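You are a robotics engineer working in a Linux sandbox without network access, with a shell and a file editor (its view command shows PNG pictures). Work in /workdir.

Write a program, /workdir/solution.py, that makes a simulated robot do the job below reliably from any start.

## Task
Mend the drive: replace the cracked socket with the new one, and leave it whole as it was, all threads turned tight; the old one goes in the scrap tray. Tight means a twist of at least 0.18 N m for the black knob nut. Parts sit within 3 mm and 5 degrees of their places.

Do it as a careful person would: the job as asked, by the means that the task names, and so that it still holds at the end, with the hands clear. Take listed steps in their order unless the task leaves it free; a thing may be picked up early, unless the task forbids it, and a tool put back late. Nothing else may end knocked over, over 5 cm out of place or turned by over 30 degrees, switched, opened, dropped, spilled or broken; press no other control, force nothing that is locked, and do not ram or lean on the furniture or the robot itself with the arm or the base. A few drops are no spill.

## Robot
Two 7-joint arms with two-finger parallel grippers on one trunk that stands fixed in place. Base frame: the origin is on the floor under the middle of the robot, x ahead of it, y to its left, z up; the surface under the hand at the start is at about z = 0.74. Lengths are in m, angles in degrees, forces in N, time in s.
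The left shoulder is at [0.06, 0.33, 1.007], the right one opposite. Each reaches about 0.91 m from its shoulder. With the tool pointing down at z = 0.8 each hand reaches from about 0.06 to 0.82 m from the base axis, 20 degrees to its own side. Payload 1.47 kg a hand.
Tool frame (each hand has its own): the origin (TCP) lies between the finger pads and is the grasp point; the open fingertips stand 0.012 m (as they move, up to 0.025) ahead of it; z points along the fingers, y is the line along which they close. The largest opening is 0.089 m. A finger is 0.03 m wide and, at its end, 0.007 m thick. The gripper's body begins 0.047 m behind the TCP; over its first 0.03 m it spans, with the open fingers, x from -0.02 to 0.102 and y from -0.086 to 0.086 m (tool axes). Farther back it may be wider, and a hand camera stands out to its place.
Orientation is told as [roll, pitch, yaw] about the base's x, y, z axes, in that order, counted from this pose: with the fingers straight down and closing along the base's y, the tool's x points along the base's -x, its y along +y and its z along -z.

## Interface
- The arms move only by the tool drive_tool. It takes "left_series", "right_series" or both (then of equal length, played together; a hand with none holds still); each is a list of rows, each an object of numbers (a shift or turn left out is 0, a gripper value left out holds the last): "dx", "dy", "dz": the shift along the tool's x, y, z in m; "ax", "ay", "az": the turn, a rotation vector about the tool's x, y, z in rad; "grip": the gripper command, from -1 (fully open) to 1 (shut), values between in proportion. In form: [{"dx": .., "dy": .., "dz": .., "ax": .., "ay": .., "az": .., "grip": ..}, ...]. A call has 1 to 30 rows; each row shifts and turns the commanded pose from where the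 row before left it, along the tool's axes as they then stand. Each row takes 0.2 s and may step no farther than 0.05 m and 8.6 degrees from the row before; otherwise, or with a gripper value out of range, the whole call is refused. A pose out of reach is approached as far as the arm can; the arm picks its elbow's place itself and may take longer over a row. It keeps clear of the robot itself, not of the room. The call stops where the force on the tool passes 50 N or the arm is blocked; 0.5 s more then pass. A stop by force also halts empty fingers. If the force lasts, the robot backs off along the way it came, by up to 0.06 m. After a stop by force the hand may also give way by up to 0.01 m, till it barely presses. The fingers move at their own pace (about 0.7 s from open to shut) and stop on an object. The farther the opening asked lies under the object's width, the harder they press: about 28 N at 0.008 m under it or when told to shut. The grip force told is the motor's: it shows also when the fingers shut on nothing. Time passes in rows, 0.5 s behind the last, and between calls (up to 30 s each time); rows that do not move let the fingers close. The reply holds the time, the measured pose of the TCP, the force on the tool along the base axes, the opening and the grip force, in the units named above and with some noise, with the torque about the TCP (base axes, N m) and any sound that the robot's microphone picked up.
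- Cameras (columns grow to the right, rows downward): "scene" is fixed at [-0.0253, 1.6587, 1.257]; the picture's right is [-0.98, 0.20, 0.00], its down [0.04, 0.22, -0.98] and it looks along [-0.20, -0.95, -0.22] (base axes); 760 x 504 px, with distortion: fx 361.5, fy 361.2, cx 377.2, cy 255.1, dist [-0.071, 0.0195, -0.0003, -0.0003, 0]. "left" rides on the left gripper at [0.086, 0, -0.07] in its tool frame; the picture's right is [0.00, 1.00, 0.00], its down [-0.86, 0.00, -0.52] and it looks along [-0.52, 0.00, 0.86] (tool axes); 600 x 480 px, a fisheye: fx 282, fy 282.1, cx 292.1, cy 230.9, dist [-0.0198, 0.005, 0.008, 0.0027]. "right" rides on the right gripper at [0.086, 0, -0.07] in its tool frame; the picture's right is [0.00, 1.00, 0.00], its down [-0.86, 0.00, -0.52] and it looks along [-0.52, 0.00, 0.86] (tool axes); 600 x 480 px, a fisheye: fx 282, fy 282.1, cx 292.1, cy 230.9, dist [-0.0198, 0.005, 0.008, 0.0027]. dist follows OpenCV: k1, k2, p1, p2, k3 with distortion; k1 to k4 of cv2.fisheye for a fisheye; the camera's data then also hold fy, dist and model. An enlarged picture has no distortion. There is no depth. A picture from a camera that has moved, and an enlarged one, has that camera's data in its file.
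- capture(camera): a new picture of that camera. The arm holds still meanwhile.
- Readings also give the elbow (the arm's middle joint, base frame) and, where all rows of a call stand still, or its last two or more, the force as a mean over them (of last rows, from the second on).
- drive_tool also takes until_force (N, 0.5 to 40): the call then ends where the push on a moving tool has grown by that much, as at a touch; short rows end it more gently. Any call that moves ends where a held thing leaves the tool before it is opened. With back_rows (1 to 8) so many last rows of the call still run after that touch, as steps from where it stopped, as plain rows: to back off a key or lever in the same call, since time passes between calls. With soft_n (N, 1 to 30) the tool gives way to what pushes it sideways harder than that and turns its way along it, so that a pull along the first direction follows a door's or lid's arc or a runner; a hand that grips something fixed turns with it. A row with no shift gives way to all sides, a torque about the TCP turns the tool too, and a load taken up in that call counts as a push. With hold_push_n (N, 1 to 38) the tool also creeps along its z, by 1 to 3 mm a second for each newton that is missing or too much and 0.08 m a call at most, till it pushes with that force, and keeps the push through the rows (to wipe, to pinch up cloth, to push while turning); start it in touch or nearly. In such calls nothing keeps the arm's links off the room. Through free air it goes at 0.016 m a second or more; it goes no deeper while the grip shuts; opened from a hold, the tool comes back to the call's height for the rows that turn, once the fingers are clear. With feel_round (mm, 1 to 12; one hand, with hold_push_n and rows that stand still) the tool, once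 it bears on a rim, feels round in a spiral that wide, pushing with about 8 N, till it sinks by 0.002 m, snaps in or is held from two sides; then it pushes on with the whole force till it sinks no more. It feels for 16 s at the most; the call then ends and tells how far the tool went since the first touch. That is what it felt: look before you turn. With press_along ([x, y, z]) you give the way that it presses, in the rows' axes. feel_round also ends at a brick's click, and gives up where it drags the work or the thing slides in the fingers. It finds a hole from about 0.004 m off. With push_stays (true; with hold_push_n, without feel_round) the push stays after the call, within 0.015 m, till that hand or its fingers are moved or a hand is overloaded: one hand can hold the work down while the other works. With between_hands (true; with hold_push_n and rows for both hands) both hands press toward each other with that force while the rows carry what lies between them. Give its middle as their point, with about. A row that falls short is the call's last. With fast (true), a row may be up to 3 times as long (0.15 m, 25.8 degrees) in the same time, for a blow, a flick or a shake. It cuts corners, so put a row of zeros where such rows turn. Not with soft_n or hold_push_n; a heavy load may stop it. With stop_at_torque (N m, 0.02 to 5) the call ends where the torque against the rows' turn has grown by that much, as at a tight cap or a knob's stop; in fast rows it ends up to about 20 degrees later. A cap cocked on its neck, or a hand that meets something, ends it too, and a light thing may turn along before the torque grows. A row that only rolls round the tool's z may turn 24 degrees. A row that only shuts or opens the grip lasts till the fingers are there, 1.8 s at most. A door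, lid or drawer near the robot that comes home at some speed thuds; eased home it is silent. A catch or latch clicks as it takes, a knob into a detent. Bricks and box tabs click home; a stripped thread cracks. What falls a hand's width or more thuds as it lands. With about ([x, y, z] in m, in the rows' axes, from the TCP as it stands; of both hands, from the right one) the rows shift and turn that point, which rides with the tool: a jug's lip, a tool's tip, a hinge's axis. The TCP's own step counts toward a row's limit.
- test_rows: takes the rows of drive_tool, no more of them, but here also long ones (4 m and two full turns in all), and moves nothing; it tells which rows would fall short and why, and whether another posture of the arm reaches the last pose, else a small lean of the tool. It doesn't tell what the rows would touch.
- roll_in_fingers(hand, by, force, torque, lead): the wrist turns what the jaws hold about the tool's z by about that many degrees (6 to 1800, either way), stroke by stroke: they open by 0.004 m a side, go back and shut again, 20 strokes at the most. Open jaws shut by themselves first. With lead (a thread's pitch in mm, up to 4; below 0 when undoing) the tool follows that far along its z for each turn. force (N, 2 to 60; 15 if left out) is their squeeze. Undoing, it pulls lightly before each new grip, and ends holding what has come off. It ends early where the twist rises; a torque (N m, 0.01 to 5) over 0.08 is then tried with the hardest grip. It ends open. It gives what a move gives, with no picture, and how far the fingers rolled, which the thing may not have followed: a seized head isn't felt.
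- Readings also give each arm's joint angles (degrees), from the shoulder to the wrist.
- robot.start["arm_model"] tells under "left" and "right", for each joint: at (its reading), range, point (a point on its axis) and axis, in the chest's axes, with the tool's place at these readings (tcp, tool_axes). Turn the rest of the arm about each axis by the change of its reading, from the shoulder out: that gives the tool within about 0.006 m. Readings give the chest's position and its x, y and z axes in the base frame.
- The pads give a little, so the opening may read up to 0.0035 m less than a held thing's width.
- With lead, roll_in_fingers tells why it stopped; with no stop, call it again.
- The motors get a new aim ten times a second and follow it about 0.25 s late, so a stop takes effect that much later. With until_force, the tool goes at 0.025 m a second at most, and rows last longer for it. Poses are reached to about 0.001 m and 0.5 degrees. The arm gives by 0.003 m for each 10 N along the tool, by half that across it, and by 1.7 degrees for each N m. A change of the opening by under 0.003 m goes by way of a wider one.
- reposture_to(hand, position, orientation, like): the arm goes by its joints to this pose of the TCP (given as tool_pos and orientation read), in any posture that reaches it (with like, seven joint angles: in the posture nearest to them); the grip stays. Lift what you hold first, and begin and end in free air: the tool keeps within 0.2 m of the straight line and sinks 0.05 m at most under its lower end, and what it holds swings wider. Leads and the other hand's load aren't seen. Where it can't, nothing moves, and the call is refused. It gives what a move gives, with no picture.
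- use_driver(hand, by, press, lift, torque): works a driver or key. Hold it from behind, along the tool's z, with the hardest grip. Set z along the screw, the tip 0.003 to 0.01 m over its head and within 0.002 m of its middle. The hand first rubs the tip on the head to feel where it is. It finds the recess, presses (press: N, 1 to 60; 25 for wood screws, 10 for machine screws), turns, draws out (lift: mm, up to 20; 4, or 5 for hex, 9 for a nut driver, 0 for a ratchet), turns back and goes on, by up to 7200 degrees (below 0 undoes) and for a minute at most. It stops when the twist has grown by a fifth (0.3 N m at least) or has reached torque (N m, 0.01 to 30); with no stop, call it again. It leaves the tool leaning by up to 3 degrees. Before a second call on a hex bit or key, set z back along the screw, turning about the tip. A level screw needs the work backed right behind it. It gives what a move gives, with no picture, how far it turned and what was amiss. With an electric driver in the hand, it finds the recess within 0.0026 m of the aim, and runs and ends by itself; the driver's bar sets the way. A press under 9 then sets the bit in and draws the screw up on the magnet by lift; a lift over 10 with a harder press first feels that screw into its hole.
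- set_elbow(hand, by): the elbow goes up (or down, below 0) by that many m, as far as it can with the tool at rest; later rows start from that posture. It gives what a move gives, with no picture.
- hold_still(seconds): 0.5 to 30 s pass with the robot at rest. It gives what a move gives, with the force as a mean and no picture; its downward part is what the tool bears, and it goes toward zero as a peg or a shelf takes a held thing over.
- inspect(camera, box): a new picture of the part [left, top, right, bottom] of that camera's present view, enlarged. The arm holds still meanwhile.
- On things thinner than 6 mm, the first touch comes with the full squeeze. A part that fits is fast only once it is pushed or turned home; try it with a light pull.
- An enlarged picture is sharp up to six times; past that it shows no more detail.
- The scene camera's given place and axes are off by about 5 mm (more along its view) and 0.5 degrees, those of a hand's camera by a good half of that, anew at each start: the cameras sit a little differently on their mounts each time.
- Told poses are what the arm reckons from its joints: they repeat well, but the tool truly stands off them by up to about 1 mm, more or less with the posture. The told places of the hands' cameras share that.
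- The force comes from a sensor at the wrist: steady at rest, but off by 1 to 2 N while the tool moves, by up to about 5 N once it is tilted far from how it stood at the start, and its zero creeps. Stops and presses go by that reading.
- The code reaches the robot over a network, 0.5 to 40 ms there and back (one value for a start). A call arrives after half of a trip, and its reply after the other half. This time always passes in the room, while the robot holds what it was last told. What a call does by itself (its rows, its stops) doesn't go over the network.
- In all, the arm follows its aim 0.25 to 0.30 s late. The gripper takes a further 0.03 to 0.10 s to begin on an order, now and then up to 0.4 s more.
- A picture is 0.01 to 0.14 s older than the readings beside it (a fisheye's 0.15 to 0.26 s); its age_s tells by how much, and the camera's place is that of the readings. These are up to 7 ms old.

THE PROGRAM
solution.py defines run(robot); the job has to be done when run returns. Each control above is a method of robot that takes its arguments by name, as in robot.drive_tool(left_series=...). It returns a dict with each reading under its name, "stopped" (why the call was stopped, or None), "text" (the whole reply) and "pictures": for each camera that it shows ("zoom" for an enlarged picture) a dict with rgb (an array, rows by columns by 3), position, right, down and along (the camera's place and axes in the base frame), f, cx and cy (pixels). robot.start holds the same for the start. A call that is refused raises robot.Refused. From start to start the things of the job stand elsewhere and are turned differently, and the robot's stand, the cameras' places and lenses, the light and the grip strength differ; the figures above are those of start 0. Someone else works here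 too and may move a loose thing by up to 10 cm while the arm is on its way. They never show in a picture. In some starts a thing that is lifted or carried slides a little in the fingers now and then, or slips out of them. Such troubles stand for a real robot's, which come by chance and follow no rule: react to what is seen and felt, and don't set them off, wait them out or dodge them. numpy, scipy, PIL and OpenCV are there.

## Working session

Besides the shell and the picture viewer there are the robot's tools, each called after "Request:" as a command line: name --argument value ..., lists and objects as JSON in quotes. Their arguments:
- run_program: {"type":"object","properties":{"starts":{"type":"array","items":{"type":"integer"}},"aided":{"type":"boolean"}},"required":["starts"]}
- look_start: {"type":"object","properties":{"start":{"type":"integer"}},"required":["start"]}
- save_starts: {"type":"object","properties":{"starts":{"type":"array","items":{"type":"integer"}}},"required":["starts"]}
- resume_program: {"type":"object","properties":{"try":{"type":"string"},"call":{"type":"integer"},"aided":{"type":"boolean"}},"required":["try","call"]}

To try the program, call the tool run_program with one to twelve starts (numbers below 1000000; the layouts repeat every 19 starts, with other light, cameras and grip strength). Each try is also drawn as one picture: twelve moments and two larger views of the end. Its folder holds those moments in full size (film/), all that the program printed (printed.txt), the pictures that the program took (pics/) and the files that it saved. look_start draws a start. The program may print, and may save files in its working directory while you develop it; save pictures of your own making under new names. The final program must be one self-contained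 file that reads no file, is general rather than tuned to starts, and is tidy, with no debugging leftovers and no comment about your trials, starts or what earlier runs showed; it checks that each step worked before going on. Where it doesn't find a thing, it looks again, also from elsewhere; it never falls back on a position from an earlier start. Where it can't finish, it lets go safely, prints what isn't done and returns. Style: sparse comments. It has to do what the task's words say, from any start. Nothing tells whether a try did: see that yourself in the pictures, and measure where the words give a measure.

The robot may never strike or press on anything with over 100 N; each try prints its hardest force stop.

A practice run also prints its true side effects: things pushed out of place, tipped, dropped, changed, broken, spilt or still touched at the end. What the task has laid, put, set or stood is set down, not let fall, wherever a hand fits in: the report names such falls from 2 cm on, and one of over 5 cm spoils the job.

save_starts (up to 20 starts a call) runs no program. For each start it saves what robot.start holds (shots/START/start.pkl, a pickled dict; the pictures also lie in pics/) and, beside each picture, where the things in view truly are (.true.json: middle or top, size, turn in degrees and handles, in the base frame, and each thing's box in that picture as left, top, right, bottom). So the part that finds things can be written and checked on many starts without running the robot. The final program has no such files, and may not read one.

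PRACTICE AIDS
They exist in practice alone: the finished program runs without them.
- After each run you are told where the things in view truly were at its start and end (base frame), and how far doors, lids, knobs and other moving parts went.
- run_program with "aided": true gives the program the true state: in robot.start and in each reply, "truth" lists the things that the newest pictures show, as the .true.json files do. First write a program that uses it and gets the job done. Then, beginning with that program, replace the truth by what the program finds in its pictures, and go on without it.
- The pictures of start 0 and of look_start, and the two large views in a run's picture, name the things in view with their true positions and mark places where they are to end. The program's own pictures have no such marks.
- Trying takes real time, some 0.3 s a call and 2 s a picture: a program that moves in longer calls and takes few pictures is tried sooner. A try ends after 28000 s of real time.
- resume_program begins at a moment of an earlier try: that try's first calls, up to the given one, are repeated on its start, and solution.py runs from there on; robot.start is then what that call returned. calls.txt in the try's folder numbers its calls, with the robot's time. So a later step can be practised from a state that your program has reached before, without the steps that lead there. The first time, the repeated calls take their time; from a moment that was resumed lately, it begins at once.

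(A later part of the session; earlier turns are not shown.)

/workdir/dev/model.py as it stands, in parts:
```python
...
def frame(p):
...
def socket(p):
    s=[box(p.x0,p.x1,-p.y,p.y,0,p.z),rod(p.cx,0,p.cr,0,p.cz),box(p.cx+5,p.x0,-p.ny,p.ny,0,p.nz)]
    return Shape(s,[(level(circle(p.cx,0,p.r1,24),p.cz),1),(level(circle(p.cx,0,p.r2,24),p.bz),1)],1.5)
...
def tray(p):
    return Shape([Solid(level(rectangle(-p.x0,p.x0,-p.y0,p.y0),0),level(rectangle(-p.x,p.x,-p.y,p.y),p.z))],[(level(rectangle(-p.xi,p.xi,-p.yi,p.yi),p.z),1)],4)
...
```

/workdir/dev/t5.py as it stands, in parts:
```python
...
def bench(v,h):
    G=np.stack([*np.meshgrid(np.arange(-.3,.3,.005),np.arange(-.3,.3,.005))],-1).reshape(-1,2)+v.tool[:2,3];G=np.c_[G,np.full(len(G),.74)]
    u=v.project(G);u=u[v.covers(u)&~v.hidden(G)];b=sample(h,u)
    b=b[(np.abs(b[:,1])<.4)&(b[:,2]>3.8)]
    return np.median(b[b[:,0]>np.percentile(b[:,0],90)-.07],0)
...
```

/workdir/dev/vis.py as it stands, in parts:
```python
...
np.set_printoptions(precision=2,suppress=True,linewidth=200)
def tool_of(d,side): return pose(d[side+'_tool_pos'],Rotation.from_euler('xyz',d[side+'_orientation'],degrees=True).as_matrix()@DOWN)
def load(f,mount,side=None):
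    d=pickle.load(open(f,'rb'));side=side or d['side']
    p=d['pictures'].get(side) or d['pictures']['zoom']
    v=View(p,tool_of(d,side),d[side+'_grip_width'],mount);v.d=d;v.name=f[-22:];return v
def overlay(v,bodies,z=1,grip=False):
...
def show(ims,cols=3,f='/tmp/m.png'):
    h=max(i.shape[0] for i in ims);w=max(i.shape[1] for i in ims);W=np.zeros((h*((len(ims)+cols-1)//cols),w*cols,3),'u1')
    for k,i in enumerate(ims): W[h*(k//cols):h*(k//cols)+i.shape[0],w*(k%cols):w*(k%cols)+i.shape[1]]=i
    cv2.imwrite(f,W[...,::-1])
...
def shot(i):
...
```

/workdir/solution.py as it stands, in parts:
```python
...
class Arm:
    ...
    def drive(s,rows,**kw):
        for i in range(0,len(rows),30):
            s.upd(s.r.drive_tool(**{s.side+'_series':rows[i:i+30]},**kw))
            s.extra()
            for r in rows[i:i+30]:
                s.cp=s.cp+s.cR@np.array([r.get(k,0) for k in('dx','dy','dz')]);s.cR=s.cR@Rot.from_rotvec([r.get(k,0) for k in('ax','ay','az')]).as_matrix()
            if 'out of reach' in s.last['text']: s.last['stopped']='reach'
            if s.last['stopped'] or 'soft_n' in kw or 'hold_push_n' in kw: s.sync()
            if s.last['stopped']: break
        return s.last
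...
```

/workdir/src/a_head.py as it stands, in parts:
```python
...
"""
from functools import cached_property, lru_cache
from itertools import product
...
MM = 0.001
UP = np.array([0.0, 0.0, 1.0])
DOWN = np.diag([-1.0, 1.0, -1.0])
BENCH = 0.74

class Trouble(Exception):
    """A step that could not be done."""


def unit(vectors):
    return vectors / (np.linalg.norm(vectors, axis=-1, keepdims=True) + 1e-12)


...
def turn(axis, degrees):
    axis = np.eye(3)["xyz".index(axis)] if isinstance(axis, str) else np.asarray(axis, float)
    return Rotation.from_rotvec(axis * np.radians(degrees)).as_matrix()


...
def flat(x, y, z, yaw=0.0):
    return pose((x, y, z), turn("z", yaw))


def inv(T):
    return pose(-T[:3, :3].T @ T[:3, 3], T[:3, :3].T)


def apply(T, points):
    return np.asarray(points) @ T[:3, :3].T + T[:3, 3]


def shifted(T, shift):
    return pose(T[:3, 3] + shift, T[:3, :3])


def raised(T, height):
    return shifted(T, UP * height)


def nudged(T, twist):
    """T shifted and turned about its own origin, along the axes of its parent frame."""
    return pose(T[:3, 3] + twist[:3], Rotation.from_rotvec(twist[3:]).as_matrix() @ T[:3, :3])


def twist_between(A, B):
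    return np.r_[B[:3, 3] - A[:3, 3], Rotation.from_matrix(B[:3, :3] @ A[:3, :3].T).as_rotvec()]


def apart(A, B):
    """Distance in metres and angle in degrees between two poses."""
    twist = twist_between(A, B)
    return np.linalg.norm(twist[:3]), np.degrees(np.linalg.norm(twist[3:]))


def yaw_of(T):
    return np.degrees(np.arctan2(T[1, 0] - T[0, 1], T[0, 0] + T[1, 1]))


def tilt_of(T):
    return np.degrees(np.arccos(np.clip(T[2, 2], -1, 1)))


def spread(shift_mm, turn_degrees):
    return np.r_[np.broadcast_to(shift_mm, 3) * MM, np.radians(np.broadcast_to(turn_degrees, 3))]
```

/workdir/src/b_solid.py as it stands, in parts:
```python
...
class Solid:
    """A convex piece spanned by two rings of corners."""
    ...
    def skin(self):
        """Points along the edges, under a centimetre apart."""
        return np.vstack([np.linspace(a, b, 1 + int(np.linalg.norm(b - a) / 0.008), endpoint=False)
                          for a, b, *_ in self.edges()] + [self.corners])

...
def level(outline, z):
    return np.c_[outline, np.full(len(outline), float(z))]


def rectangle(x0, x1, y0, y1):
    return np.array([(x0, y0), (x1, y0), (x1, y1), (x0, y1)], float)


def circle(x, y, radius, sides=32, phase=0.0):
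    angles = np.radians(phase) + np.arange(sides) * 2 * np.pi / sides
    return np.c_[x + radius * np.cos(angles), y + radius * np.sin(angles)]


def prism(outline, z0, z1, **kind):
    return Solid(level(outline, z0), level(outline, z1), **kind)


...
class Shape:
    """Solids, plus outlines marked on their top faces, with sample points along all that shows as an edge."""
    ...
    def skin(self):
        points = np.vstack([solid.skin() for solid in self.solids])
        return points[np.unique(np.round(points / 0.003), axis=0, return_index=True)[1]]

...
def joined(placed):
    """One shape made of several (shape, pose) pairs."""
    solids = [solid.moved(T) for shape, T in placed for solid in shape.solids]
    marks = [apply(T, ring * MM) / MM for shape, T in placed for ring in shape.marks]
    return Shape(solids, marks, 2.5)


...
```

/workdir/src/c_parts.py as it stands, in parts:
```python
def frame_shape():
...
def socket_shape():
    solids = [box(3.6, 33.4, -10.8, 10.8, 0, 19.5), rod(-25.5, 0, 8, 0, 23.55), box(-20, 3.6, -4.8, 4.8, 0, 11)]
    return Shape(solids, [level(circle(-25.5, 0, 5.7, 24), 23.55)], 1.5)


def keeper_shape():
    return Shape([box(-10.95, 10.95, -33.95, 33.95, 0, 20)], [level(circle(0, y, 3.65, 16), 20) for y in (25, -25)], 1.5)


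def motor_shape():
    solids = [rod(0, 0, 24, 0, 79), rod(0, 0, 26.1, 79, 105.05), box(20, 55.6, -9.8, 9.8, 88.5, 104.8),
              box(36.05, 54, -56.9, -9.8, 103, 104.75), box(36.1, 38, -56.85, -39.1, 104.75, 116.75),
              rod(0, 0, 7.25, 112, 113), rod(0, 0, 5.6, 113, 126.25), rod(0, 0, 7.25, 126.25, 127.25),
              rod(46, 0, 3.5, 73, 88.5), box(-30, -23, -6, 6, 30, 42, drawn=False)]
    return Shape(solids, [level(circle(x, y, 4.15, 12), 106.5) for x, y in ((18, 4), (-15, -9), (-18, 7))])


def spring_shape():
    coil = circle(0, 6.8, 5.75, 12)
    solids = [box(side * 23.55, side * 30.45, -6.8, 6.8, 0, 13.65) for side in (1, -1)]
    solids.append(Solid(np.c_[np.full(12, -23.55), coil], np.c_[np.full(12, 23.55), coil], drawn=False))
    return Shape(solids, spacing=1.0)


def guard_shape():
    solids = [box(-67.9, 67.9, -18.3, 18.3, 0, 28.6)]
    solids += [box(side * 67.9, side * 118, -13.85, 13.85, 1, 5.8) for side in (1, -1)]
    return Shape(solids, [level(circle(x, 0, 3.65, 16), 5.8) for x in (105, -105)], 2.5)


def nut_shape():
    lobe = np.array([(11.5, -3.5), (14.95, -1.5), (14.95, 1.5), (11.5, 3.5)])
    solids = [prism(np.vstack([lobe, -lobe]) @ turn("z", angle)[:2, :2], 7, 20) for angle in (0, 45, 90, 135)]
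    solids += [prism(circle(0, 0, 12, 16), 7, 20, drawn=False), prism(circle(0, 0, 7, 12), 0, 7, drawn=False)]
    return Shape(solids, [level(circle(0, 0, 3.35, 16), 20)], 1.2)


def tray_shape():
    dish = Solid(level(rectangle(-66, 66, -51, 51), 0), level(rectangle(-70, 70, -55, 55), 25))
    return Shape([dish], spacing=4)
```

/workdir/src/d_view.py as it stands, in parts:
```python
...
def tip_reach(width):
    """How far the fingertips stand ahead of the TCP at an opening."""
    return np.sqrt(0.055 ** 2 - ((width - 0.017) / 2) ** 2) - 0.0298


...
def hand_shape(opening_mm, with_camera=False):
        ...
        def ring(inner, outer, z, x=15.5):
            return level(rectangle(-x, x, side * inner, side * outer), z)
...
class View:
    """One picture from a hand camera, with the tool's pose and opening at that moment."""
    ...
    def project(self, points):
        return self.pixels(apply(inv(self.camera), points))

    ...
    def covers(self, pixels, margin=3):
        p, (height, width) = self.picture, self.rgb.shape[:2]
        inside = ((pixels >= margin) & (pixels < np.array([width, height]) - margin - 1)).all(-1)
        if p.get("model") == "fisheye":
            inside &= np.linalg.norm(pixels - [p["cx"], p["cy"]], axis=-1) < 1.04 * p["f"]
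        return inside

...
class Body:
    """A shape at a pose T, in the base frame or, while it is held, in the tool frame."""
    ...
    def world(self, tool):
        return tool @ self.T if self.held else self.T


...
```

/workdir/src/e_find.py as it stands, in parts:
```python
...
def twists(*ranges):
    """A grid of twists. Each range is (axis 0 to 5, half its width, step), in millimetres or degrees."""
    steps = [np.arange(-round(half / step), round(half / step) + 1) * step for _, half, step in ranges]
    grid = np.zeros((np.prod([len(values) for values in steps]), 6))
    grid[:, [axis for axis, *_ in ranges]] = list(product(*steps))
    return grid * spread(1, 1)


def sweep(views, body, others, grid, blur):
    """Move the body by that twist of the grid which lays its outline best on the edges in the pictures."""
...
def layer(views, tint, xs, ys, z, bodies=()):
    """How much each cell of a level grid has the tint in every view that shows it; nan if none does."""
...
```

```bash
cd /workdir; python3 - <<'E'
s=open('src/c_parts.py').read()
a=s.index('def tray_shape')
s=s[:a]+'''def tray_shape():
    low, high = rectangle(-66, 66, -51, 51), rectangle(-70, 70, -55, 55)
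    solids = [prism(low, 0, 4)]
    for side in ([0, 1], [1, 2], [2, 3], [3, 0]):
        rings = [np.vstack([ring[side], (ring - 2.5 * np.sign(ring))[side[::-1]]]) for ring in (low, high)]
        solids.append(Solid(level(rings[0], 0), level(rings[1], 25)))
    return Shape(solids, spacing=4)


'''
open('src/c_parts.py','w').write(s)
s=open('src/a_head.py').read()
s=s.replace('from functools import','import time\nfrom collections import namedtuple\nfrom functools import',1)
s=s.replace('''class Trouble(Exception):
    """A step that could not be done."""
''','''class Trouble(Exception):
    """A step that did not work out."""
''')
s=s.replace('def spread(','''def levelled(T):
    return flat(*T[:3, 3], yaw_of(T))


def spread(''')
open('src/a_head.py','w').write(s)
E
cat > src/f_arm.py <<'E'
# ---------------------------------------------------------------- arms

ARM_LENGTH, WRIST_BACK, WRIST_ASIDE = 0.649, 0.247, 0.076
FULL_OPENING = 0.089
TRAVEL_HEIGHT = BENCH + 0.24
STILL = {}


def row(T):
    """The row that moves the tool by T, told in its own frame."""
    values = np.round(twist_between(np.eye(4), T), 7)
    return {key: float(value) for key, value in zip(("dx", "dy", "dz", "ax", "ay", "az"), values) if value}


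def grip_row(opening):
    return {"grip": float(np.clip(1 - 2 * opening / FULL_OPENING, -1, 1))}


def rows_through(start, waypoints, pace):
    rows = []
    for end in waypoints:
        distance, angle = apart(start, end)
        count = max(1, int(np.ceil(max(distance / pace, angle / min(8.4, 600 * pace)))))
        poses = [nudged(start, twist_between(start, end) * k / count) for k in range(count + 1)]
        rows += [row(inv(a) @ b) for a, b in zip(poses, poses[1:])]
        start = end
    return rows


class Arm:
    def __init__(self, robot, side, readings):
        self.robot, self.side, self.readings = robot, side, readings
        self.sign = 1 if side == "left" else -1
        chest = pose(readings["chest position"], np.array(readings["chest axes"]).T)
        self.shoulder = apply(chest, robot.start["arm_model"][side]["point"][1])
        self.mount, self.calibrated = np.zeros(6), False
        self.load = self.hold = None

    def read(self, name):
        return np.array(self.readings[f"{self.side}_{name}"], float)

    @property
    def pose(self):
        return pose(self.read("tool_pos"), Rotation.from_euler("xyz", self.read("orientation"), degrees=True).as_matrix() @ DOWN)

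    @property
    def width(self):
        return float(self.read("grip_width"))

    def heard(self, sound):
        return any("heard" in line and sound in line for line in self.readings["text"].splitlines())

    # Reach

    def slack(self, T):
        """How much farther the arm could stretch with the tool at T."""
        inward = self.shoulder - (T[:3, 3] - WRIST_BACK * T[:3, 2])
        aside = unit(inward - (inward @ T[:3, 2]) * T[:3, 2])
        return ARM_LENGTH - np.linalg.norm(inward - WRIST_ASIDE * aside)

    def bearing(self, T):
        x, y, _ = T[:3, 3] - WRIST_BACK * T[:3, 2] - self.shoulder
        return np.degrees(np.arctan2(y, x))

    def roll(self, T):
        """The last joint's turn from the middle of its range, anticlockwise from above."""
        return (yaw_of(T[:3, :3] @ DOWN) - self.bearing(T)) % 360 - 180

    def reaches(self, T):
        return 0.012 <= self.slack(T) <= 0.42 and abs(self.roll(T)) <= 160

    def within_reach(self, T):
        inward = unit((self.shoulder - T[:3, 3]) * [1, 1, 0])
        for _ in range(200):
            if self.slack(T) >= 0.01:
                break
            T = shifted(T, 0.002 * inward)
        return T

    def way_up(self, T, height):
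        """Poses from T up to a height, drawn in toward the shoulder where the reach ends."""
        rise = max(0.0, height - T[2, 3])
        return [self.within_reach(raised(T, z)) for z in np.linspace(0, rise, 2 + int(rise / 0.044))[1:]]

    def upright(self, position, roll):
        T = pose(position, DOWN)
        return pose(position, turn("z", roll + 180 + self.bearing(T)) @ DOWN)

    # Moving

    def drive(self, rows, **options):
        """Play the rows. Tells whether they ran to their end, without a stop by force or torque."""
        for first in range(0, len(rows), 30):
            self.readings.update(self.robot.drive_tool(**{f"{self.side}_series": rows[first:first + 30]}, **options))
            text, stopped = self.readings["text"], self.readings["stopped"]
            if "out of reach" in text:
                raise Trouble(f"the {self.side} hand fell short of its aim")
            if stopped and (not options or "left the tool" in text):
                raise Trouble(f"the {self.side} hand was stopped: {stopped}")
            if stopped:
                return False
        return True

    def move(self, *waypoints, pace=0.045):
        self.drive(rows_through(self.pose, waypoints, pace) + [STILL])

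    def feel(self, *waypoints, force=5.0, pace=0.005):
        """Move slowly and stop at a touch. Tells whether the way was free."""
        return self.drive(rows_through(self.pose, waypoints, pace) + [STILL], until_force=force)

    def settle(self, T):
        for _ in range(3):
            distance, angle = apart(self.pose, T)
            if distance < 0.25 * MM and angle < 0.2:
                break
            self.move(T, pace=0.005)

    def grip(self, opening):
        self.drive([grip_row(opening)])

    def travel(self, target):
        """Go to the target over the top of everything on the bench."""
        height = TRAVEL_HEIGHT
        if self.load:
            hanging = apply(target @ self.load.T, self.load.shape.corners)[:, 2].min() - target[2, 3]
            height = max(height - 0.03, BENCH + 0.17 - hanging)
        down = [target] + self.way_up(target, height)
        distance, angle = apart(self.pose, target)
        if distance < 0.03 and angle < 25 and abs(self.roll(self.pose) - self.roll(target)) < 30:
            return self.move(target, pace=0.02)
        up = self.way_up(self.pose, height)
        if self.load:
            start, end = up[-1], down[-1]
            swing = self.roll(end) + self.bearing(end) - self.roll(start) - self.bearing(start)
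            middle = pose((start[:3, 3] + end[:3, 3]) / 2, turn("z", swing / 2) @ start[:3, :3])
            return self.move(*up, self.within_reach(middle), *down[::-1], pace=0.04)
        if self.pose[2, 3] < height - 0.01:
            self.move(*up)
        self.reposture(down[-1])
        self.move(*down[::-1])

    def reposture(self, T):
        """Go to T by the joints, with the elbow up in the plane of the arm."""
        like = [-self.sign * self.bearing(T), 15, 0, 115, 0, 75, self.sign * self.roll(T)]
        angles = Rotation.from_matrix(T[:3, :3] @ DOWN).as_euler("xyz", degrees=True)
        self.readings.update(self.robot.reposture_to(hand=self.side, position=T[:3, 3].tolist(),
                                                     orientation=angles.tolist(), like=[float(a) for a in like]))
        if apart(self.pose, T)[0] > 0.02:
            raise Trouble(f"the {self.side} hand did not get to its aim")

    def rest(self):
        place = self.upright(self.shoulder + [0.22, self.sign * 0.16, 0.09], 0)
        if apart(self.pose, place)[0] > 0.03:
            self.travel(place)

    # Looking

    def first_view(self):
        self.wide = View(self.robot.start["pictures"][self.side], self.pose, self.width, self.mount)
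        return self.wide

    def look(self, points=None):
        """A new picture: the whole view, or an enlarged one of these points."""
        time.sleep(0.25)
        if points is None:
            picture = self.robot.capture(camera=self.side)["pictures"][self.side]
        else:
            pixels = self.wide.project(apply(self.wide.tool @ inv(self.pose), points))
            size = np.array(self.wide.rgb.shape[1::-1])
            low, high = np.clip(pixels.min(0), 0, size), np.clip(pixels.max(0), 0, size)
            half = np.clip((high - low).max() / 2 + 15, 60, 190)
            centre = np.clip((low + high) / 2, half, size - half)
            corners = [int(value) for value in (*(centre - half), *(centre + half))]
            picture = self.robot.inspect(camera=self.side, box=corners)["pictures"]["zoom"]
        return View(picture, self.pose, self.width, self.mount)


E
cat > src/g_job.py <<'E'
# ---------------------------------------------------------------- parts and the bench

# A way to hold a part, in its frame: where the fingertips go, the hand's yaw, the part's width, the opening.
Grip = namedtuple("Grip", "x tip yaw width opening")
Hold = namedtuple("Hold", "tool width opening lean cost")
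LEANS = (0, 7, -7, 14, -14, 22, -22, 30, -30)
LOOK_HEIGHT = 0.07
ON_BENCH = spread((4, 4, 1), (0.3, 0.3, 5))
ON_DRIVE = spread(2, (1, 1, 3))
IN_HAND = spread((2, 0.7, 2), (0.7, 2, 1.5))


class Part(Body):
    """A part of the drive. Its seat is given in the frame's axes; the last `guided` millimetres lead into it."""

    def __init__(self, name, shape, seat, guided, grips, tint="dull", fold=1, threaded=False):
        super().__init__(shape, np.eye(4), tint, fold)
        self.name, self.seat, self.guided, self.threaded = name, pose(np.array(seat) * MM), guided * MM, threaded
        self.grips, self.seated, self.offset = grips, True, np.eye(4)

    def holds(self):
        for (rank, grip), flip, lean in product(enumerate(self.grips), range(0, 360, 45 if self.threaded else 180), LEANS):
            R = turn("z", grip.yaw + flip) @ turn("y", lean) @ DOWN
            tip = np.array([grip.x, 0, grip.tip + 0.2 * abs(lean)]) * MM
            cost = 60 * rank + 8 * abs(lean) + (40 if flip and not self.threaded else 0)
            yield Hold(pose(tip - R[:, 2] * tip_reach(grip.width * MM), R), grip.width * MM, grip.opening * MM, lean, cost)


def drive_parts():
    """The parts in the order in which they come off, and last the new socket."""
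    socket_grips = [Grip(0, 7.6, 270, 67, 77), Grip(18.5, 6, 180, 21.6, 42)]
    nuts = [Part(f"knob nut {n}", nut_shape(), (x, 0, 123.7), 6.5, [Grip(0, 9.5, 22.5, 29, 38)], "dark", 8, threaded=True)
            for n, x in ((1, -105), (2, 105))]
    return nuts + [
        Part("guard", guard_shape(), (0, 0, 117.9), 12, [Grip(0, 10, 180, 36.6, 54)], fold=2),
        Part("spring pack", spring_shape(), (27.5, -48.05, 117.6), 12, [Grip(0, 2.2, 180, 11.5, 28)], fold=2),
        Part("motor", motor_shape(), (-42.2, 0, 12.4), 15, [Grip(0, 87, 180, 52.5, 70)]),
        Part("keeper", keeper_shape(), (47.85, 0, 96.8), 16, [Grip(0, 6, 270, 22, 40)], "blue", 2),
        Part("cracked socket", socket_shape(), (29.3, 0, 76.4), 6, socket_grips),
        Part("new socket", socket_shape(), (29.3, 0, 76.4), 6, socket_grips, "orange")]


class BenchMap:
    """Where the bench is bare, and how tall the unknown things on it may be."""
    CELL = 0.005
    XS, YS = np.arange(0.1, 1.05, CELL), np.arange(-0.8, 0.9, CELL)

    def __init__(self, views, known):
        covered = layer(views, "other", self.XS, self.YS, BENCH, known)
        _, patches, sizes, _ = cv2.connectedComponentsWithStats((covered < 0.5).astype(np.uint8))
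        self.bare = np.isin(patches, 1 + np.flatnonzero(sizes[1:, cv2.CC_STAT_AREA] > 0.2 * sizes[1:, cv2.CC_STAT_AREA].max()))
        unknown = ~self.bare & ~np.isnan(covered) & (np.cumsum(self.bare, axis=0) > 0)
        self.heights = np.clip(2.5 * (self.inside(unknown) - 0.012), 0, 0.27)

    def inside(self, mask):
        return cv2.distanceTransform(mask.astype(np.uint8), cv2.DIST_L2, 5) * self.CELL

    def cells(self, points):
        index = np.round((points[..., :2] - [self.XS[0], self.YS[0]]) / self.CELL).astype(int)
        return np.clip(index[..., 0], 0, len(self.XS) - 1), np.clip(index[..., 1], 0, len(self.YS) - 1)

    def headroom(self, points):
        return (points[:, 2] - BENCH - self.heights[self.cells(points)]).min()

    def room(self, margins):
        """For each cell, the distance to the nearest thing, with an extra margin round each of these bodies."""
        room = self.inside(self.bare)
        for body, margin in margins:
            outside = np.ones(room.shape, np.uint8)
            cv2.fillConvexPoly(outside, cv2.convexHull(np.c_[self.cells(apply(body.T, body.shape.corners))[::-1]]), 0)
            room = np.minimum(room, self.inside(outside) - margin)
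        return room


def stroke_of(hold):
    return 90 if hold.lean else 180


def winding(hold, degrees, step=22.5):
    """Rows that turn a held nut about its own axis, anticlockwise from above."""
    count = int(np.ceil(abs(degrees) / min(step, 8.4 if hold.lean else 22.5)))
    return [row(inv(hold.tool) @ flat(0, 0, 0, degrees / count) @ hold.tool)] * count


def rising(hold, height):
    return [row(inv(hold.tool) @ raised(hold.tool, height))]


# ---------------------------------------------------------------- the job

class Job:
    def __init__(self, robot):
        self.robot, readings = robot, dict(robot.start)
        self.arms = [Arm(robot, side, readings) for side in ("left", "right")]
        self.parts = drive_parts()
        *self.covers, self.old, self.new = self.parts
        self.new.seated = False
        self.frame = frame_shape()
        self.drive = Body(self.frame, flat(0, 0, BENCH))
        self.tray = Body(tray_shape(), np.eye(4), "red", 2)
        self.loose = []
        self.rebuild()

    def steps(self):
        yield "find the drive, the new socket and the scrap tray", self.survey
        for part in self.covers:
            yield f"take off the {part.name}", lambda part=part: self.carry(part, None, self.park)
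        yield "put the cracked socket in the scrap tray", lambda: self.carry(self.old, self.tray_places, self.scrap)
        for part in [self.new] + self.covers[::-1]:
            yield f"fit the {part.name}", lambda part=part: self.carry(part, self.seat_places, self.install)

    # What is where

    def rebuild(self):
        """Make the drive's shape that of the frame with the parts now seated on it."""
        self.drive.shape = joined([(self.frame, np.eye(4))] + [(part.shape, part.seat @ part.offset)
                                                               for part in self.parts if part.seated])

    def bodies(self, but=None):
        return [body for body in [self.drive] + self.loose if body is not but]

    def held(self):
        return [arm.load for arm in self.arms if arm.load]

    def survey(self):
        views = [arm.first_view() for arm in self.arms]
        self.hunt(self.drive, (0.6, 0.0), 0.4, views, least=0.3)
        self.main = min(self.arms, key=lambda arm: np.linalg.norm(arm.shoulder - self.drive.T[:3, 3]))
        views += self.call_up(self.main)
        for body in (self.tray, self.new):
            self.hunt(body, (0.55, 0.0), 0.5, views, least=0.25)
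            self.loose.append(body)
        self.bench = BenchMap(views, self.bodies())

    def call_up(self, arm):
        """Clear the way for an arm. The first time, find out how its camera sits, by views all round the drive."""
        for other in self.arms:
            if other is not arm:
                other.rest()
        if arm.calibrated:
            return []
        views, middle = [], self.drive.T[:3, 3]
        for roll, lean in ((-140, 0), (-50, -18), (40, 8), (135, -15)):
            R = arm.upright(middle, roll)[:3, :3] @ turn("y", lean)
            aim = apply(pose(rotation=R), (0.05, 0, -0.17)) + middle + UP * 0.08
            arm.travel(arm.within_reach(pose((*aim[:2], TRAVEL_HEIGHT + 0.02), R)))
            views.append(arm.look())
        for _ in range(2):
            fit(views, {self.drive: spread((8, 8, 1), (0.1, 0.1, 3))}, self.loose, (8, 5, 3, 2, 1), calibrate=True)
            if self.drive.match > 0.5:
                arm.calibrated = True
                return views
            arm.mount[:] = 0
            self.hunt(self.drive, middle[:2], 0.15, views[-1:], least=0.3)
        raise Trouble("the drive does not look as it should")

    def hunt(self, body, centre, radius, views, least=0.5):
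        """Find a body on the bench, in the given views or else in new ones from all round."""
        others = self.held() if body is self.drive else self.bodies(body) + self.held()
        if views and find(views, body, others, centre, radius, least=least):
            return
        for (dx, dy), roll in (((0, 0), 100), ((0, -0.5), -100), ((0, 0.5), 100), ((0.4, -0.3), 0), ((-0.4, 0), -140)):
            spot = np.array([centre[0] + dx * radius, centre[1] + dy * radius, TRAVEL_HEIGHT + 0.04])
            arm = next((arm for arm in self.arms if arm.load), min(self.arms, key=lambda arm: np.linalg.norm(arm.shoulder - spot)))
            for other in self.arms:
                if other is not arm:
                    other.rest()
            arm.travel(arm.within_reach(arm.upright(spot, roll)))
            if find([arm.look()], body, others, centre, radius + 0.1, least=least):
                return
        raise Trouble("it is nowhere to be seen")

    def measure(self, arm, doubts, points, reaches=(5, 3, 1.5, 1)):
        view = arm.look(points)
        fit([view], doubts, self.bodies() + self.held(), reaches)
        return view

    def measure_loose(self, arm, body, least=0.5):
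        """Look closely at a body on the bench, and search for it if it is not where it was."""
        before = body.T
        self.measure(arm, {body: ON_BENCH}, apply(body.T, body.shape.corners))
        if body.match < least or apart(before, body.T)[0] > 0.008:
            body.T = before
            self.hunt(body, before[:2, 3], 0.14, [arm.look()], 0.7 * least)
            twins = [body.T @ flat(0, 0, 0, 360 * k / body.fold) for k in range(body.fold)]
            body.T = min(twins, key=lambda T: apart(before, T)[1])
            return False
        return True

    def measure_seated(self, arm, part):
        """Look closely at a part on the drive, which for now is not counted into the drive's shape."""
        before = self.drive.T
        part.T = before @ part.seat @ part.offset
        view = arm.look(apply(part.T, part.shape.corners * 1.4 - 0.4 * part.shape.middle))
        if part.threaded:
            sweep([view], part, self.bodies(), twists((0, 2, 1), (1, 2, 1), (5, 22, 3)), 0.5)
        fit([view], {self.drive: ON_BENCH, part: ON_DRIVE}, self.loose, (4, 2.5, 1.5, 1))
        if self.drive.match < 0.45:
            self.drive.T = before
            self.hunt(self.drive, before[:2, 3], 0.14, [arm.look()], 0.4)
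            return False
        if part.match < 0.4:
            raise Trouble(f"the {part.name} is not on its seat")
        part.offset = inv(self.drive.T @ part.seat) @ part.T
        return True

    def measure_held(self, arm, part, beyond=(), doubts=None):
        """Find how the part sits in the fingers, in one picture with whatever else is to be measured."""
        self.check_grip(arm)
        before = part.T
        points = np.vstack([apply(arm.pose @ part.T, part.shape.corners), *beyond])
        view = self.measure(arm, {part: IN_HAND, **(doubts or {})}, points, (3, 2, 1.2, 1))
        if part.match < 0.6 or apart(before, part.T)[0] > 0.002:
            first = part.match, part.T
            part.T = before
            sweep([view], part, self.bodies(), twists((0, 12, 1.5), (2, 12, 1.5), (4, 24, 3)), 0.8)
            fit([view], {part: IN_HAND}, self.bodies(), (2, 1.2, 1))
            part.match, part.T = max(first, (part.match, part.T), key=lambda result: result[0])
        if part.match < 0.4:
            part.T = before
            raise Trouble(f"the {part.name} does not sit in the fingers as it should")

    def check_grip(self, arm):
        if abs(arm.width - arm.hold.width) > 0.006:
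            raise Trouble(f"the {arm.load.name} is not in the fingers")

    # Planning

    def clear(self, tool, opening, part, on_drive):
        hand = hand_shape(round(opening / MM), True)
        if self.bench.headroom(apply(tool, hand.skin)) < 0.0005:
            return False
        return all(gap(body.shape, body.T, hand, tool) > (-0.001 if on_drive and body is self.drive else 0.003)
                   for body in self.bodies(part))

    def stations(self, part, T, hold, on_drive, way):
        """The tool's poses for working on the part at T; on a stud they span a whole stroke."""
        turns = np.linspace(0, way * stroke_of(hold), 3) if part.threaded and on_drive else [0]
        return [T @ flat(0, 0, 0, angle) @ hold.tool for angle in turns]

    def strain(self, arm, tools):
        if not all(arm.reaches(tool) for tool in tools):
            return np.inf
        return max(abs(arm.roll(tool)) + 3000 * max(0, 0.03 - arm.slack(tool)) for tool in tools) / 2

    def best_place(self, arm, part, hold, places, on_drive):
        stations = [self.stations(part, T, hold, on_drive, -1) for T in places]
        strains = [self.strain(arm, tools) for tools in stations]
        for k in np.argsort(strains, kind="stable")[:12]:
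            if strains[k] < np.inf and all(self.clear(tool, hold.opening, part, on_drive) for tool in stations[k]):
                return places[k]
        return None

    def plan(self, part, places=None):
        """An arm and a hold that can take the part from where it is and, if places are given, put it at one."""
        to_seat = places == self.seat_places
        options = []
        for arm, hold in product([self.main] if part.seated or to_seat else self.arms, part.holds()):
            tools = self.stations(part, self.standing(part), hold, part.seated, 1)
            options.append((hold.cost + self.strain(arm, tools) + 100 * (arm is not self.main), arm, hold, tools))
        for cost, arm, hold, tools in sorted(options, key=lambda option: option[0]):
            if cost < np.inf and (not places or self.best_place(arm, part, hold, places(part), to_seat) is not None):
                if all(self.clear(tool, hold.opening, part, part.seated) for tool in tools):
                    return arm, hold
        return None, None

    def standing(self, part):
        """The part's pose, taken to be upright on its seat or on the bench."""
        if part.seated:
            return levelled(self.drive.T @ part.seat @ part.offset)
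        return flat(*part.T[:2, 3], self.drive.T[2, 3], yaw_of(part.T))

    def seat_places(self, part):
        seat = levelled(self.drive.T @ part.seat)
        return [seat @ flat(0, 0, 0, yaw) for yaw in (range(0, 360, 15) if part.threaded else [0])]

    def tray_places(self, part):
        floor = flat(*self.tray.T[:2, 3], self.drive.T[2, 3] + 0.004, yaw_of(self.tray.T))
        return [floor @ flat(x, y, 0, yaw) for yaw in (0, 180, 90, 270, 30, 210, 150, 330)
                for x, y in ((0, 0), (0, 0.015), (0, -0.015), (0.02, 0), (-0.02, 0))]

    def parking_place(self, arm, part, arms):
        """A bare place on the bench, near by and well in reach of these arms."""
        tall = part.shape.corners[:, 2].max() > 0.06
        room = self.bench.room([(body, (0.11 if tall else 0.03) if body in (self.new, self.tray) else 0.0)
                                for body in self.bodies(part)])
        here = arm.pose @ part.T
        spots = np.stack(np.meshgrid(self.bench.XS[::3], self.bench.YS[::3]), -1).reshape(-1, 2)
        spots = spots[np.all([np.abs(np.linalg.norm(spots - a.shoulder[:2], axis=1) - 0.47) < 0.2 for a in arms], axis=0)]
        options = []
        for swing in (0, 30, -30, 60, -60, 90, -90, 135, -135, 180):
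            yaw = yaw_of(here) + swing
            outline = part.shape.skin[::5] @ turn("z", yaw)[:2].T
            free = room[self.bench.cells(spots[:, None] + outline)].min(1)
            costs = np.linalg.norm(spots - here[:2, 3], axis=1) - 8 * np.minimum(free, 0.055) + abs(swing) / 1500
            options += [(cost, *spot, yaw) for cost, spot in zip(costs[free > 0.015], spots[free > 0.015])]
        for _, x, y, yaw in sorted(options)[:3000]:
            place = flat(x, y, self.drive.T[2, 3], yaw)
            tool = place @ inv(part.T)
            if arm.reaches(tool) and abs(arm.roll(tool)) < 135 and self.clear(tool, arm.hold.opening + 0.012, part, False):
                return place
        raise Trouble(f"there is no room on the bench for the {part.name}")

    # Handling

    def carry(self, part, places, deliver):
        """Take a part and deliver it, by way of the bench if no one hold serves both ends. Tries several times."""
        for attempt in range(8):
            arm = self.main
            try:
                arm, hold = self.plan(part, places)
                direct = arm is not None
                if not direct:
                    arm, hold = self.plan(part)
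                if arm is None:
                    raise Trouble(f"no hand can get at the {part.name}")
                self.call_up(arm)
                if self.pick(arm, part, hold):
                    if direct:
                        return deliver(arm, part)
                    self.park(arm, part, self.arms if places == self.tray_places or arm is not self.main else None)
            except (Trouble, self.robot.Refused) as trouble:
                print(f"{part.name}: {trouble}")
                self.let_go()
        raise Trouble(f"the {part.name} could not be moved")

    def pick(self, arm, part, hold):
        """Take hold of a part and lift it. Tells False if it has been moved and needs a new plan."""
        arm.travel(arm.within_reach(raised(self.standing(part) @ hold.tool, LOOK_HEIGHT)))
        arm.grip(hold.opening + 0.01)
        seated, part.seated = part.seated, False
        try:
            if seated:
                self.rebuild()
            if not (self.measure_seated(arm, part) if seated else self.measure_loose(arm, part)):
                return False
            target = (levelled(part.T) if seated else self.standing(part)) @ hold.tool
            arm.grip(hold.opening)
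            if not arm.feel(arm.within_reach(raised(target, 0.035)), target):
                raise Trouble(f"the fingers met something on the way to the {part.name}")
            before = part.T
            self.measure(arm, {part: ON_DRIVE if seated else ON_BENCH}, apply(part.T, part.shape.corners), (3, 1.5, 1))
            if part.match < 0.4 or apart(before, part.T)[0] > 0.004:
                raise Trouble(f"the {part.name} is not between the fingers")
            target = shifted(target, (part.T[:3, 3] - before[:3, 3]) * [1, 1, 0])
            arm.settle(target)
            arm.grip(0)
            if abs(arm.width - hold.width) > 0.005:
                raise Trouble(f"the fingers missed the {part.name}")
            in_hand = inv(arm.pose) @ part.T
            if seated and part.threaded:
                self.unscrew(arm, hold)
                in_hand = inv(hold.tool)
            elif not arm.feel(raised(arm.pose, part.guided + 0.01), force=15):
                raise Trouble(f"the {part.name} does not come loose")
            seated = False
        finally:
            if seated:
                part.seated = True
                self.rebuild()
        self.loose = [body for body in self.loose if body is not part]
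        arm.load, arm.hold, part.held, part.T = part, hold, True, in_hand
        self.check_grip(arm)
        return True

    def unscrew(self, arm, hold):
        stroke, pull = stroke_of(hold), 0.004
        start, unloaded = arm.pose, arm.read("wrist_force")[2]
        for count in range(1, 1 + 9 * 360 // stroke):
            arm.drive([grip_row(hold.width - 0.01)] + winding(hold, stroke) + rising(hold, pull) + [STILL] * 3)
            if unloaded - arm.read("mean force")[2] < 2.5 and arm.feel(raised(arm.pose, 0.012), force=4, pace=0.003):
                return
            start = raised(start, stroke / 360 * MM)
            arm.drive(rising(hold, start[2, 3] - arm.pose[2, 3]) + [grip_row(hold.opening)] + winding(hold, -stroke) + [STILL])
            if apart(arm.pose, start)[0] > 0.7 * MM or apart(arm.pose, start)[1] > 3:
                arm.settle(start)
            unloaded = arm.read("wrist_force")[2]
        raise Trouble("the nut does not come off")

    def release(self, arm):
        part, tool = arm.load, arm.pose
        arm.grip(arm.hold.opening)
        arm.load, part.held, part.T = None, False, tool @ part.T
        arm.move(arm.within_reach(raised(tool, 0.025)), arm.within_reach(raised(tool, LOOK_HEIGHT)), pace=0.015)

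    def set_down(self, arm, part, place):
        target = place @ inv(part.T)
        if not arm.feel(raised(target, 0.005)):
            raise Trouble(f"something is in the way of the {part.name}")
        if arm.feel(raised(target, -0.006), force=3, pace=0.002):
            raise Trouble(f"the {part.name} found nothing to stand on")
        self.release(arm)
        self.loose.append(part)

    def park(self, arm, part, arms=None):
        place = self.parking_place(arm, part, arms or [arm])
        arm.travel(arm.within_reach(raised(place @ inv(part.T), 0.035)))
        self.measure_held(arm, part)
        self.set_down(arm, part, place)
        self.measure_loose(arm, part)

    def scrap(self, arm, part):
        for _ in range(3):
            place = self.best_place(arm, part, arm.hold, self.tray_places(part), False)
            if place is None:
                raise Trouble("the scrap tray is out of reach")
            arm.travel(arm.within_reach(raised(place @ inv(part.T), LOOK_HEIGHT)))
            self.measure_held(arm, part)
            before = self.tray.T
            if self.measure_loose(arm, self.tray, 0.4):
                self.set_down(arm, part, shifted(place, (self.tray.T[:3, 3] - before[:3, 3]) * [1, 1, 0]))
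                self.measure(arm, {part: ON_DRIVE}, apply(self.tray.T, self.tray.shape.corners))
                return
        raise Trouble("the scrap tray does not stay put")

    def install(self, arm, part):
        hold = arm.hold
        place = self.best_place(arm, part, hold, self.seat_places(part), True)
        if place is None:
            raise Trouble(f"the {part.name}'s seat is out of reach")
        seat = inv(levelled(self.drive.T)) @ place

        def aim(height):
            return raised(levelled(self.drive.T) @ seat, height) @ inv(part.T)

        def sight():
            before = self.drive.T
            self.measure_held(arm, part, [apply(before @ seat, part.shape.corners * 1.3 - 0.3 * part.shape.middle)], {self.drive: ON_BENCH})
            if self.drive.match < 0.45:
                self.drive.T = before
                self.hunt(self.drive, before[:2, 3], 0.14, [arm.look()], 0.4)
                raise Trouble("the drive has been moved")

        arm.travel(arm.within_reach(aim(LOOK_HEIGHT)))
        sight()
        for _ in range(4):
            if not arm.feel(arm.within_reach(aim(0.045)), aim(part.guided + 0.004)):
                raise Trouble(f"something is in the way of the {part.name}")
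            sight()
            arm.settle(aim(part.guided + 0.003))
            if self.thread(arm, part, aim) if part.threaded else self.push_home(arm, aim(0)):
                break
            arm.feel(raised(arm.pose, aim(part.guided + 0.004)[2, 3] - arm.pose[2, 3]), force=15)
        else:
            raise Trouble(f"the {part.name} does not go in")
        self.release(arm)
        part.offset = np.eye(4)
        try:
            self.measure_seated(arm, part)
        finally:
            part.seated = True
            self.rebuild()
        shift, angle = apart(np.eye(4), part.offset)
        if shift > 0.002 or (tilt_of(part.offset) if part.threaded else angle) > 3:
            raise Trouble(f"the {part.name} sits {shift / MM:.1f} mm and {angle:.0f} degrees off")

    def push_home(self, arm, home):
        arm.feel(raised(home, -0.004), force=8, pace=0.002)
        if arm.pose[2, 3] - home[2, 3] > 0.003:
            return False
        arm.feel(raised(arm.pose, -0.008), force=12, pace=0.001)
        return arm.pose[2, 3] - home[2, 3] < 0.0012

    def thread(self, arm, nut, aim):
        hold = arm.hold._replace(tool=arm.hold.tool)
        stroke = stroke_of(hold)
        unloaded = arm.read("wrist_force")[2]
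        arm.feel(aim(nut.guided - 0.004), force=3, pace=0.001)
        start = arm.pose
        for _ in range(3):
            arm.drive(rising(hold, -0.001) + winding(hold, -stroke, 12) + [STILL] * 2, stop_at_torque=0.1)
            arm.drive(rising(hold, 0.005) + [STILL] * 3)
            if unloaded - arm.read("mean force")[2] > 2.5:
                break
            arm.drive(winding(hold, stroke) + rising(hold, -0.004))
        else:
            return False
        arm.drive(rising(hold, -0.004))
        for _ in range(9 * 360 // stroke):
            start = raised(start, -stroke / 360 * MM)
            arm.drive([grip_row(hold.opening)] + winding(hold, stroke) + [STILL])
            arm.settle(start)
            arm.grip(0)
            if not arm.drive(winding(hold, -stroke, 8) + [STILL], stop_at_torque=0.1):
                break
        for _ in range(30):
            arm.drive([STILL] * 3)
            if abs(arm.read("moment")[2]) > 0.3:
                break
            arm.drive(winding(hold, -3))
        return True

    def let_go(self):
        """After a mishap: put down what is still held, and raise the hands."""
        for arm in self.arms:
            part = arm.load
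            if part and abs(arm.width - arm.hold.width) < 0.006:
                arm.feel(raised(arm.pose, 0.02), force=15)
                place = self.parking_place(arm, part, [arm])
                arm.travel(arm.within_reach(raised(place @ inv(part.T), 0.035)))
                self.set_down(arm, part, place)
            elif part:
                arm.load, part.held, part.T = None, False, flat(*arm.pose[:2, 3], BENCH, yaw_of(arm.pose @ part.T))
                self.loose.append(part)
            if arm.pose[2, 3] < TRAVEL_HEIGHT - 0.02:
                arm.grip(arm.width + 0.01)
                arm.move(*arm.way_up(arm.pose, TRAVEL_HEIGHT), pace=0.02)


def run(robot):
    job = Job(robot)
    steps = list(job.steps())
    for done, (name, step) in enumerate(steps):
        try:
            step()
        except (Trouble, robot.Refused) as trouble:
            print(f"Stopped: {trouble}. Not done: " + "; ".join(name for name, _ in steps[done:]) + ".")
            break
    else:
        print("The drive is mended.")
    for arm in job.arms:
        arm.rest()
E
cat > dev/hook.py <<'E'


# ---- dev hooks
import pickle,traceback,sys
np.set_printoptions(precision=2,suppress=True,linewidth=220)
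LOG=open('log.txt','w');T0=time.time();CALLS=[0];NV=[0]
def log(*a): sys.modules['builtins'].print(*a,file=LOG,flush=True)
_print=print
def print(*a): _print(*a);log('PRINT',*a)
def pstr(T): return '%s y%.1f t%.1f'%(T[:3,3]*1000,yaw_of(T),tilt_of(T))
def hstr(T): return '%s r%s'%(T[:3,3]*1000,Rotation.from_matrix(T[:3,:3]@DOWN).as_euler('xyz',degrees=True).round(1))
class Spy:
    def __init__(s,r): s.r=r;s.start=r.start;s.Refused=r.Refused
    def __getattr__(s,n):
        def f(**k):
            CALLS[0]+=1
            try: o=getattr(s.r,n)(**k)
            except s.Refused as e: log('REFUSED',n,e,k);raise
            if n in('capture','inspect'): return o
            sd=k.get('hand') or ('left' if 'left_series' in k else 'right');g=lambda x:np.array(o.get(sd+'_'+x,[]))
            ex=[l for l in o['text'].split('\n') if l and not l.startswith(('left_','right_','chest','t:','left joints','right joints'))]
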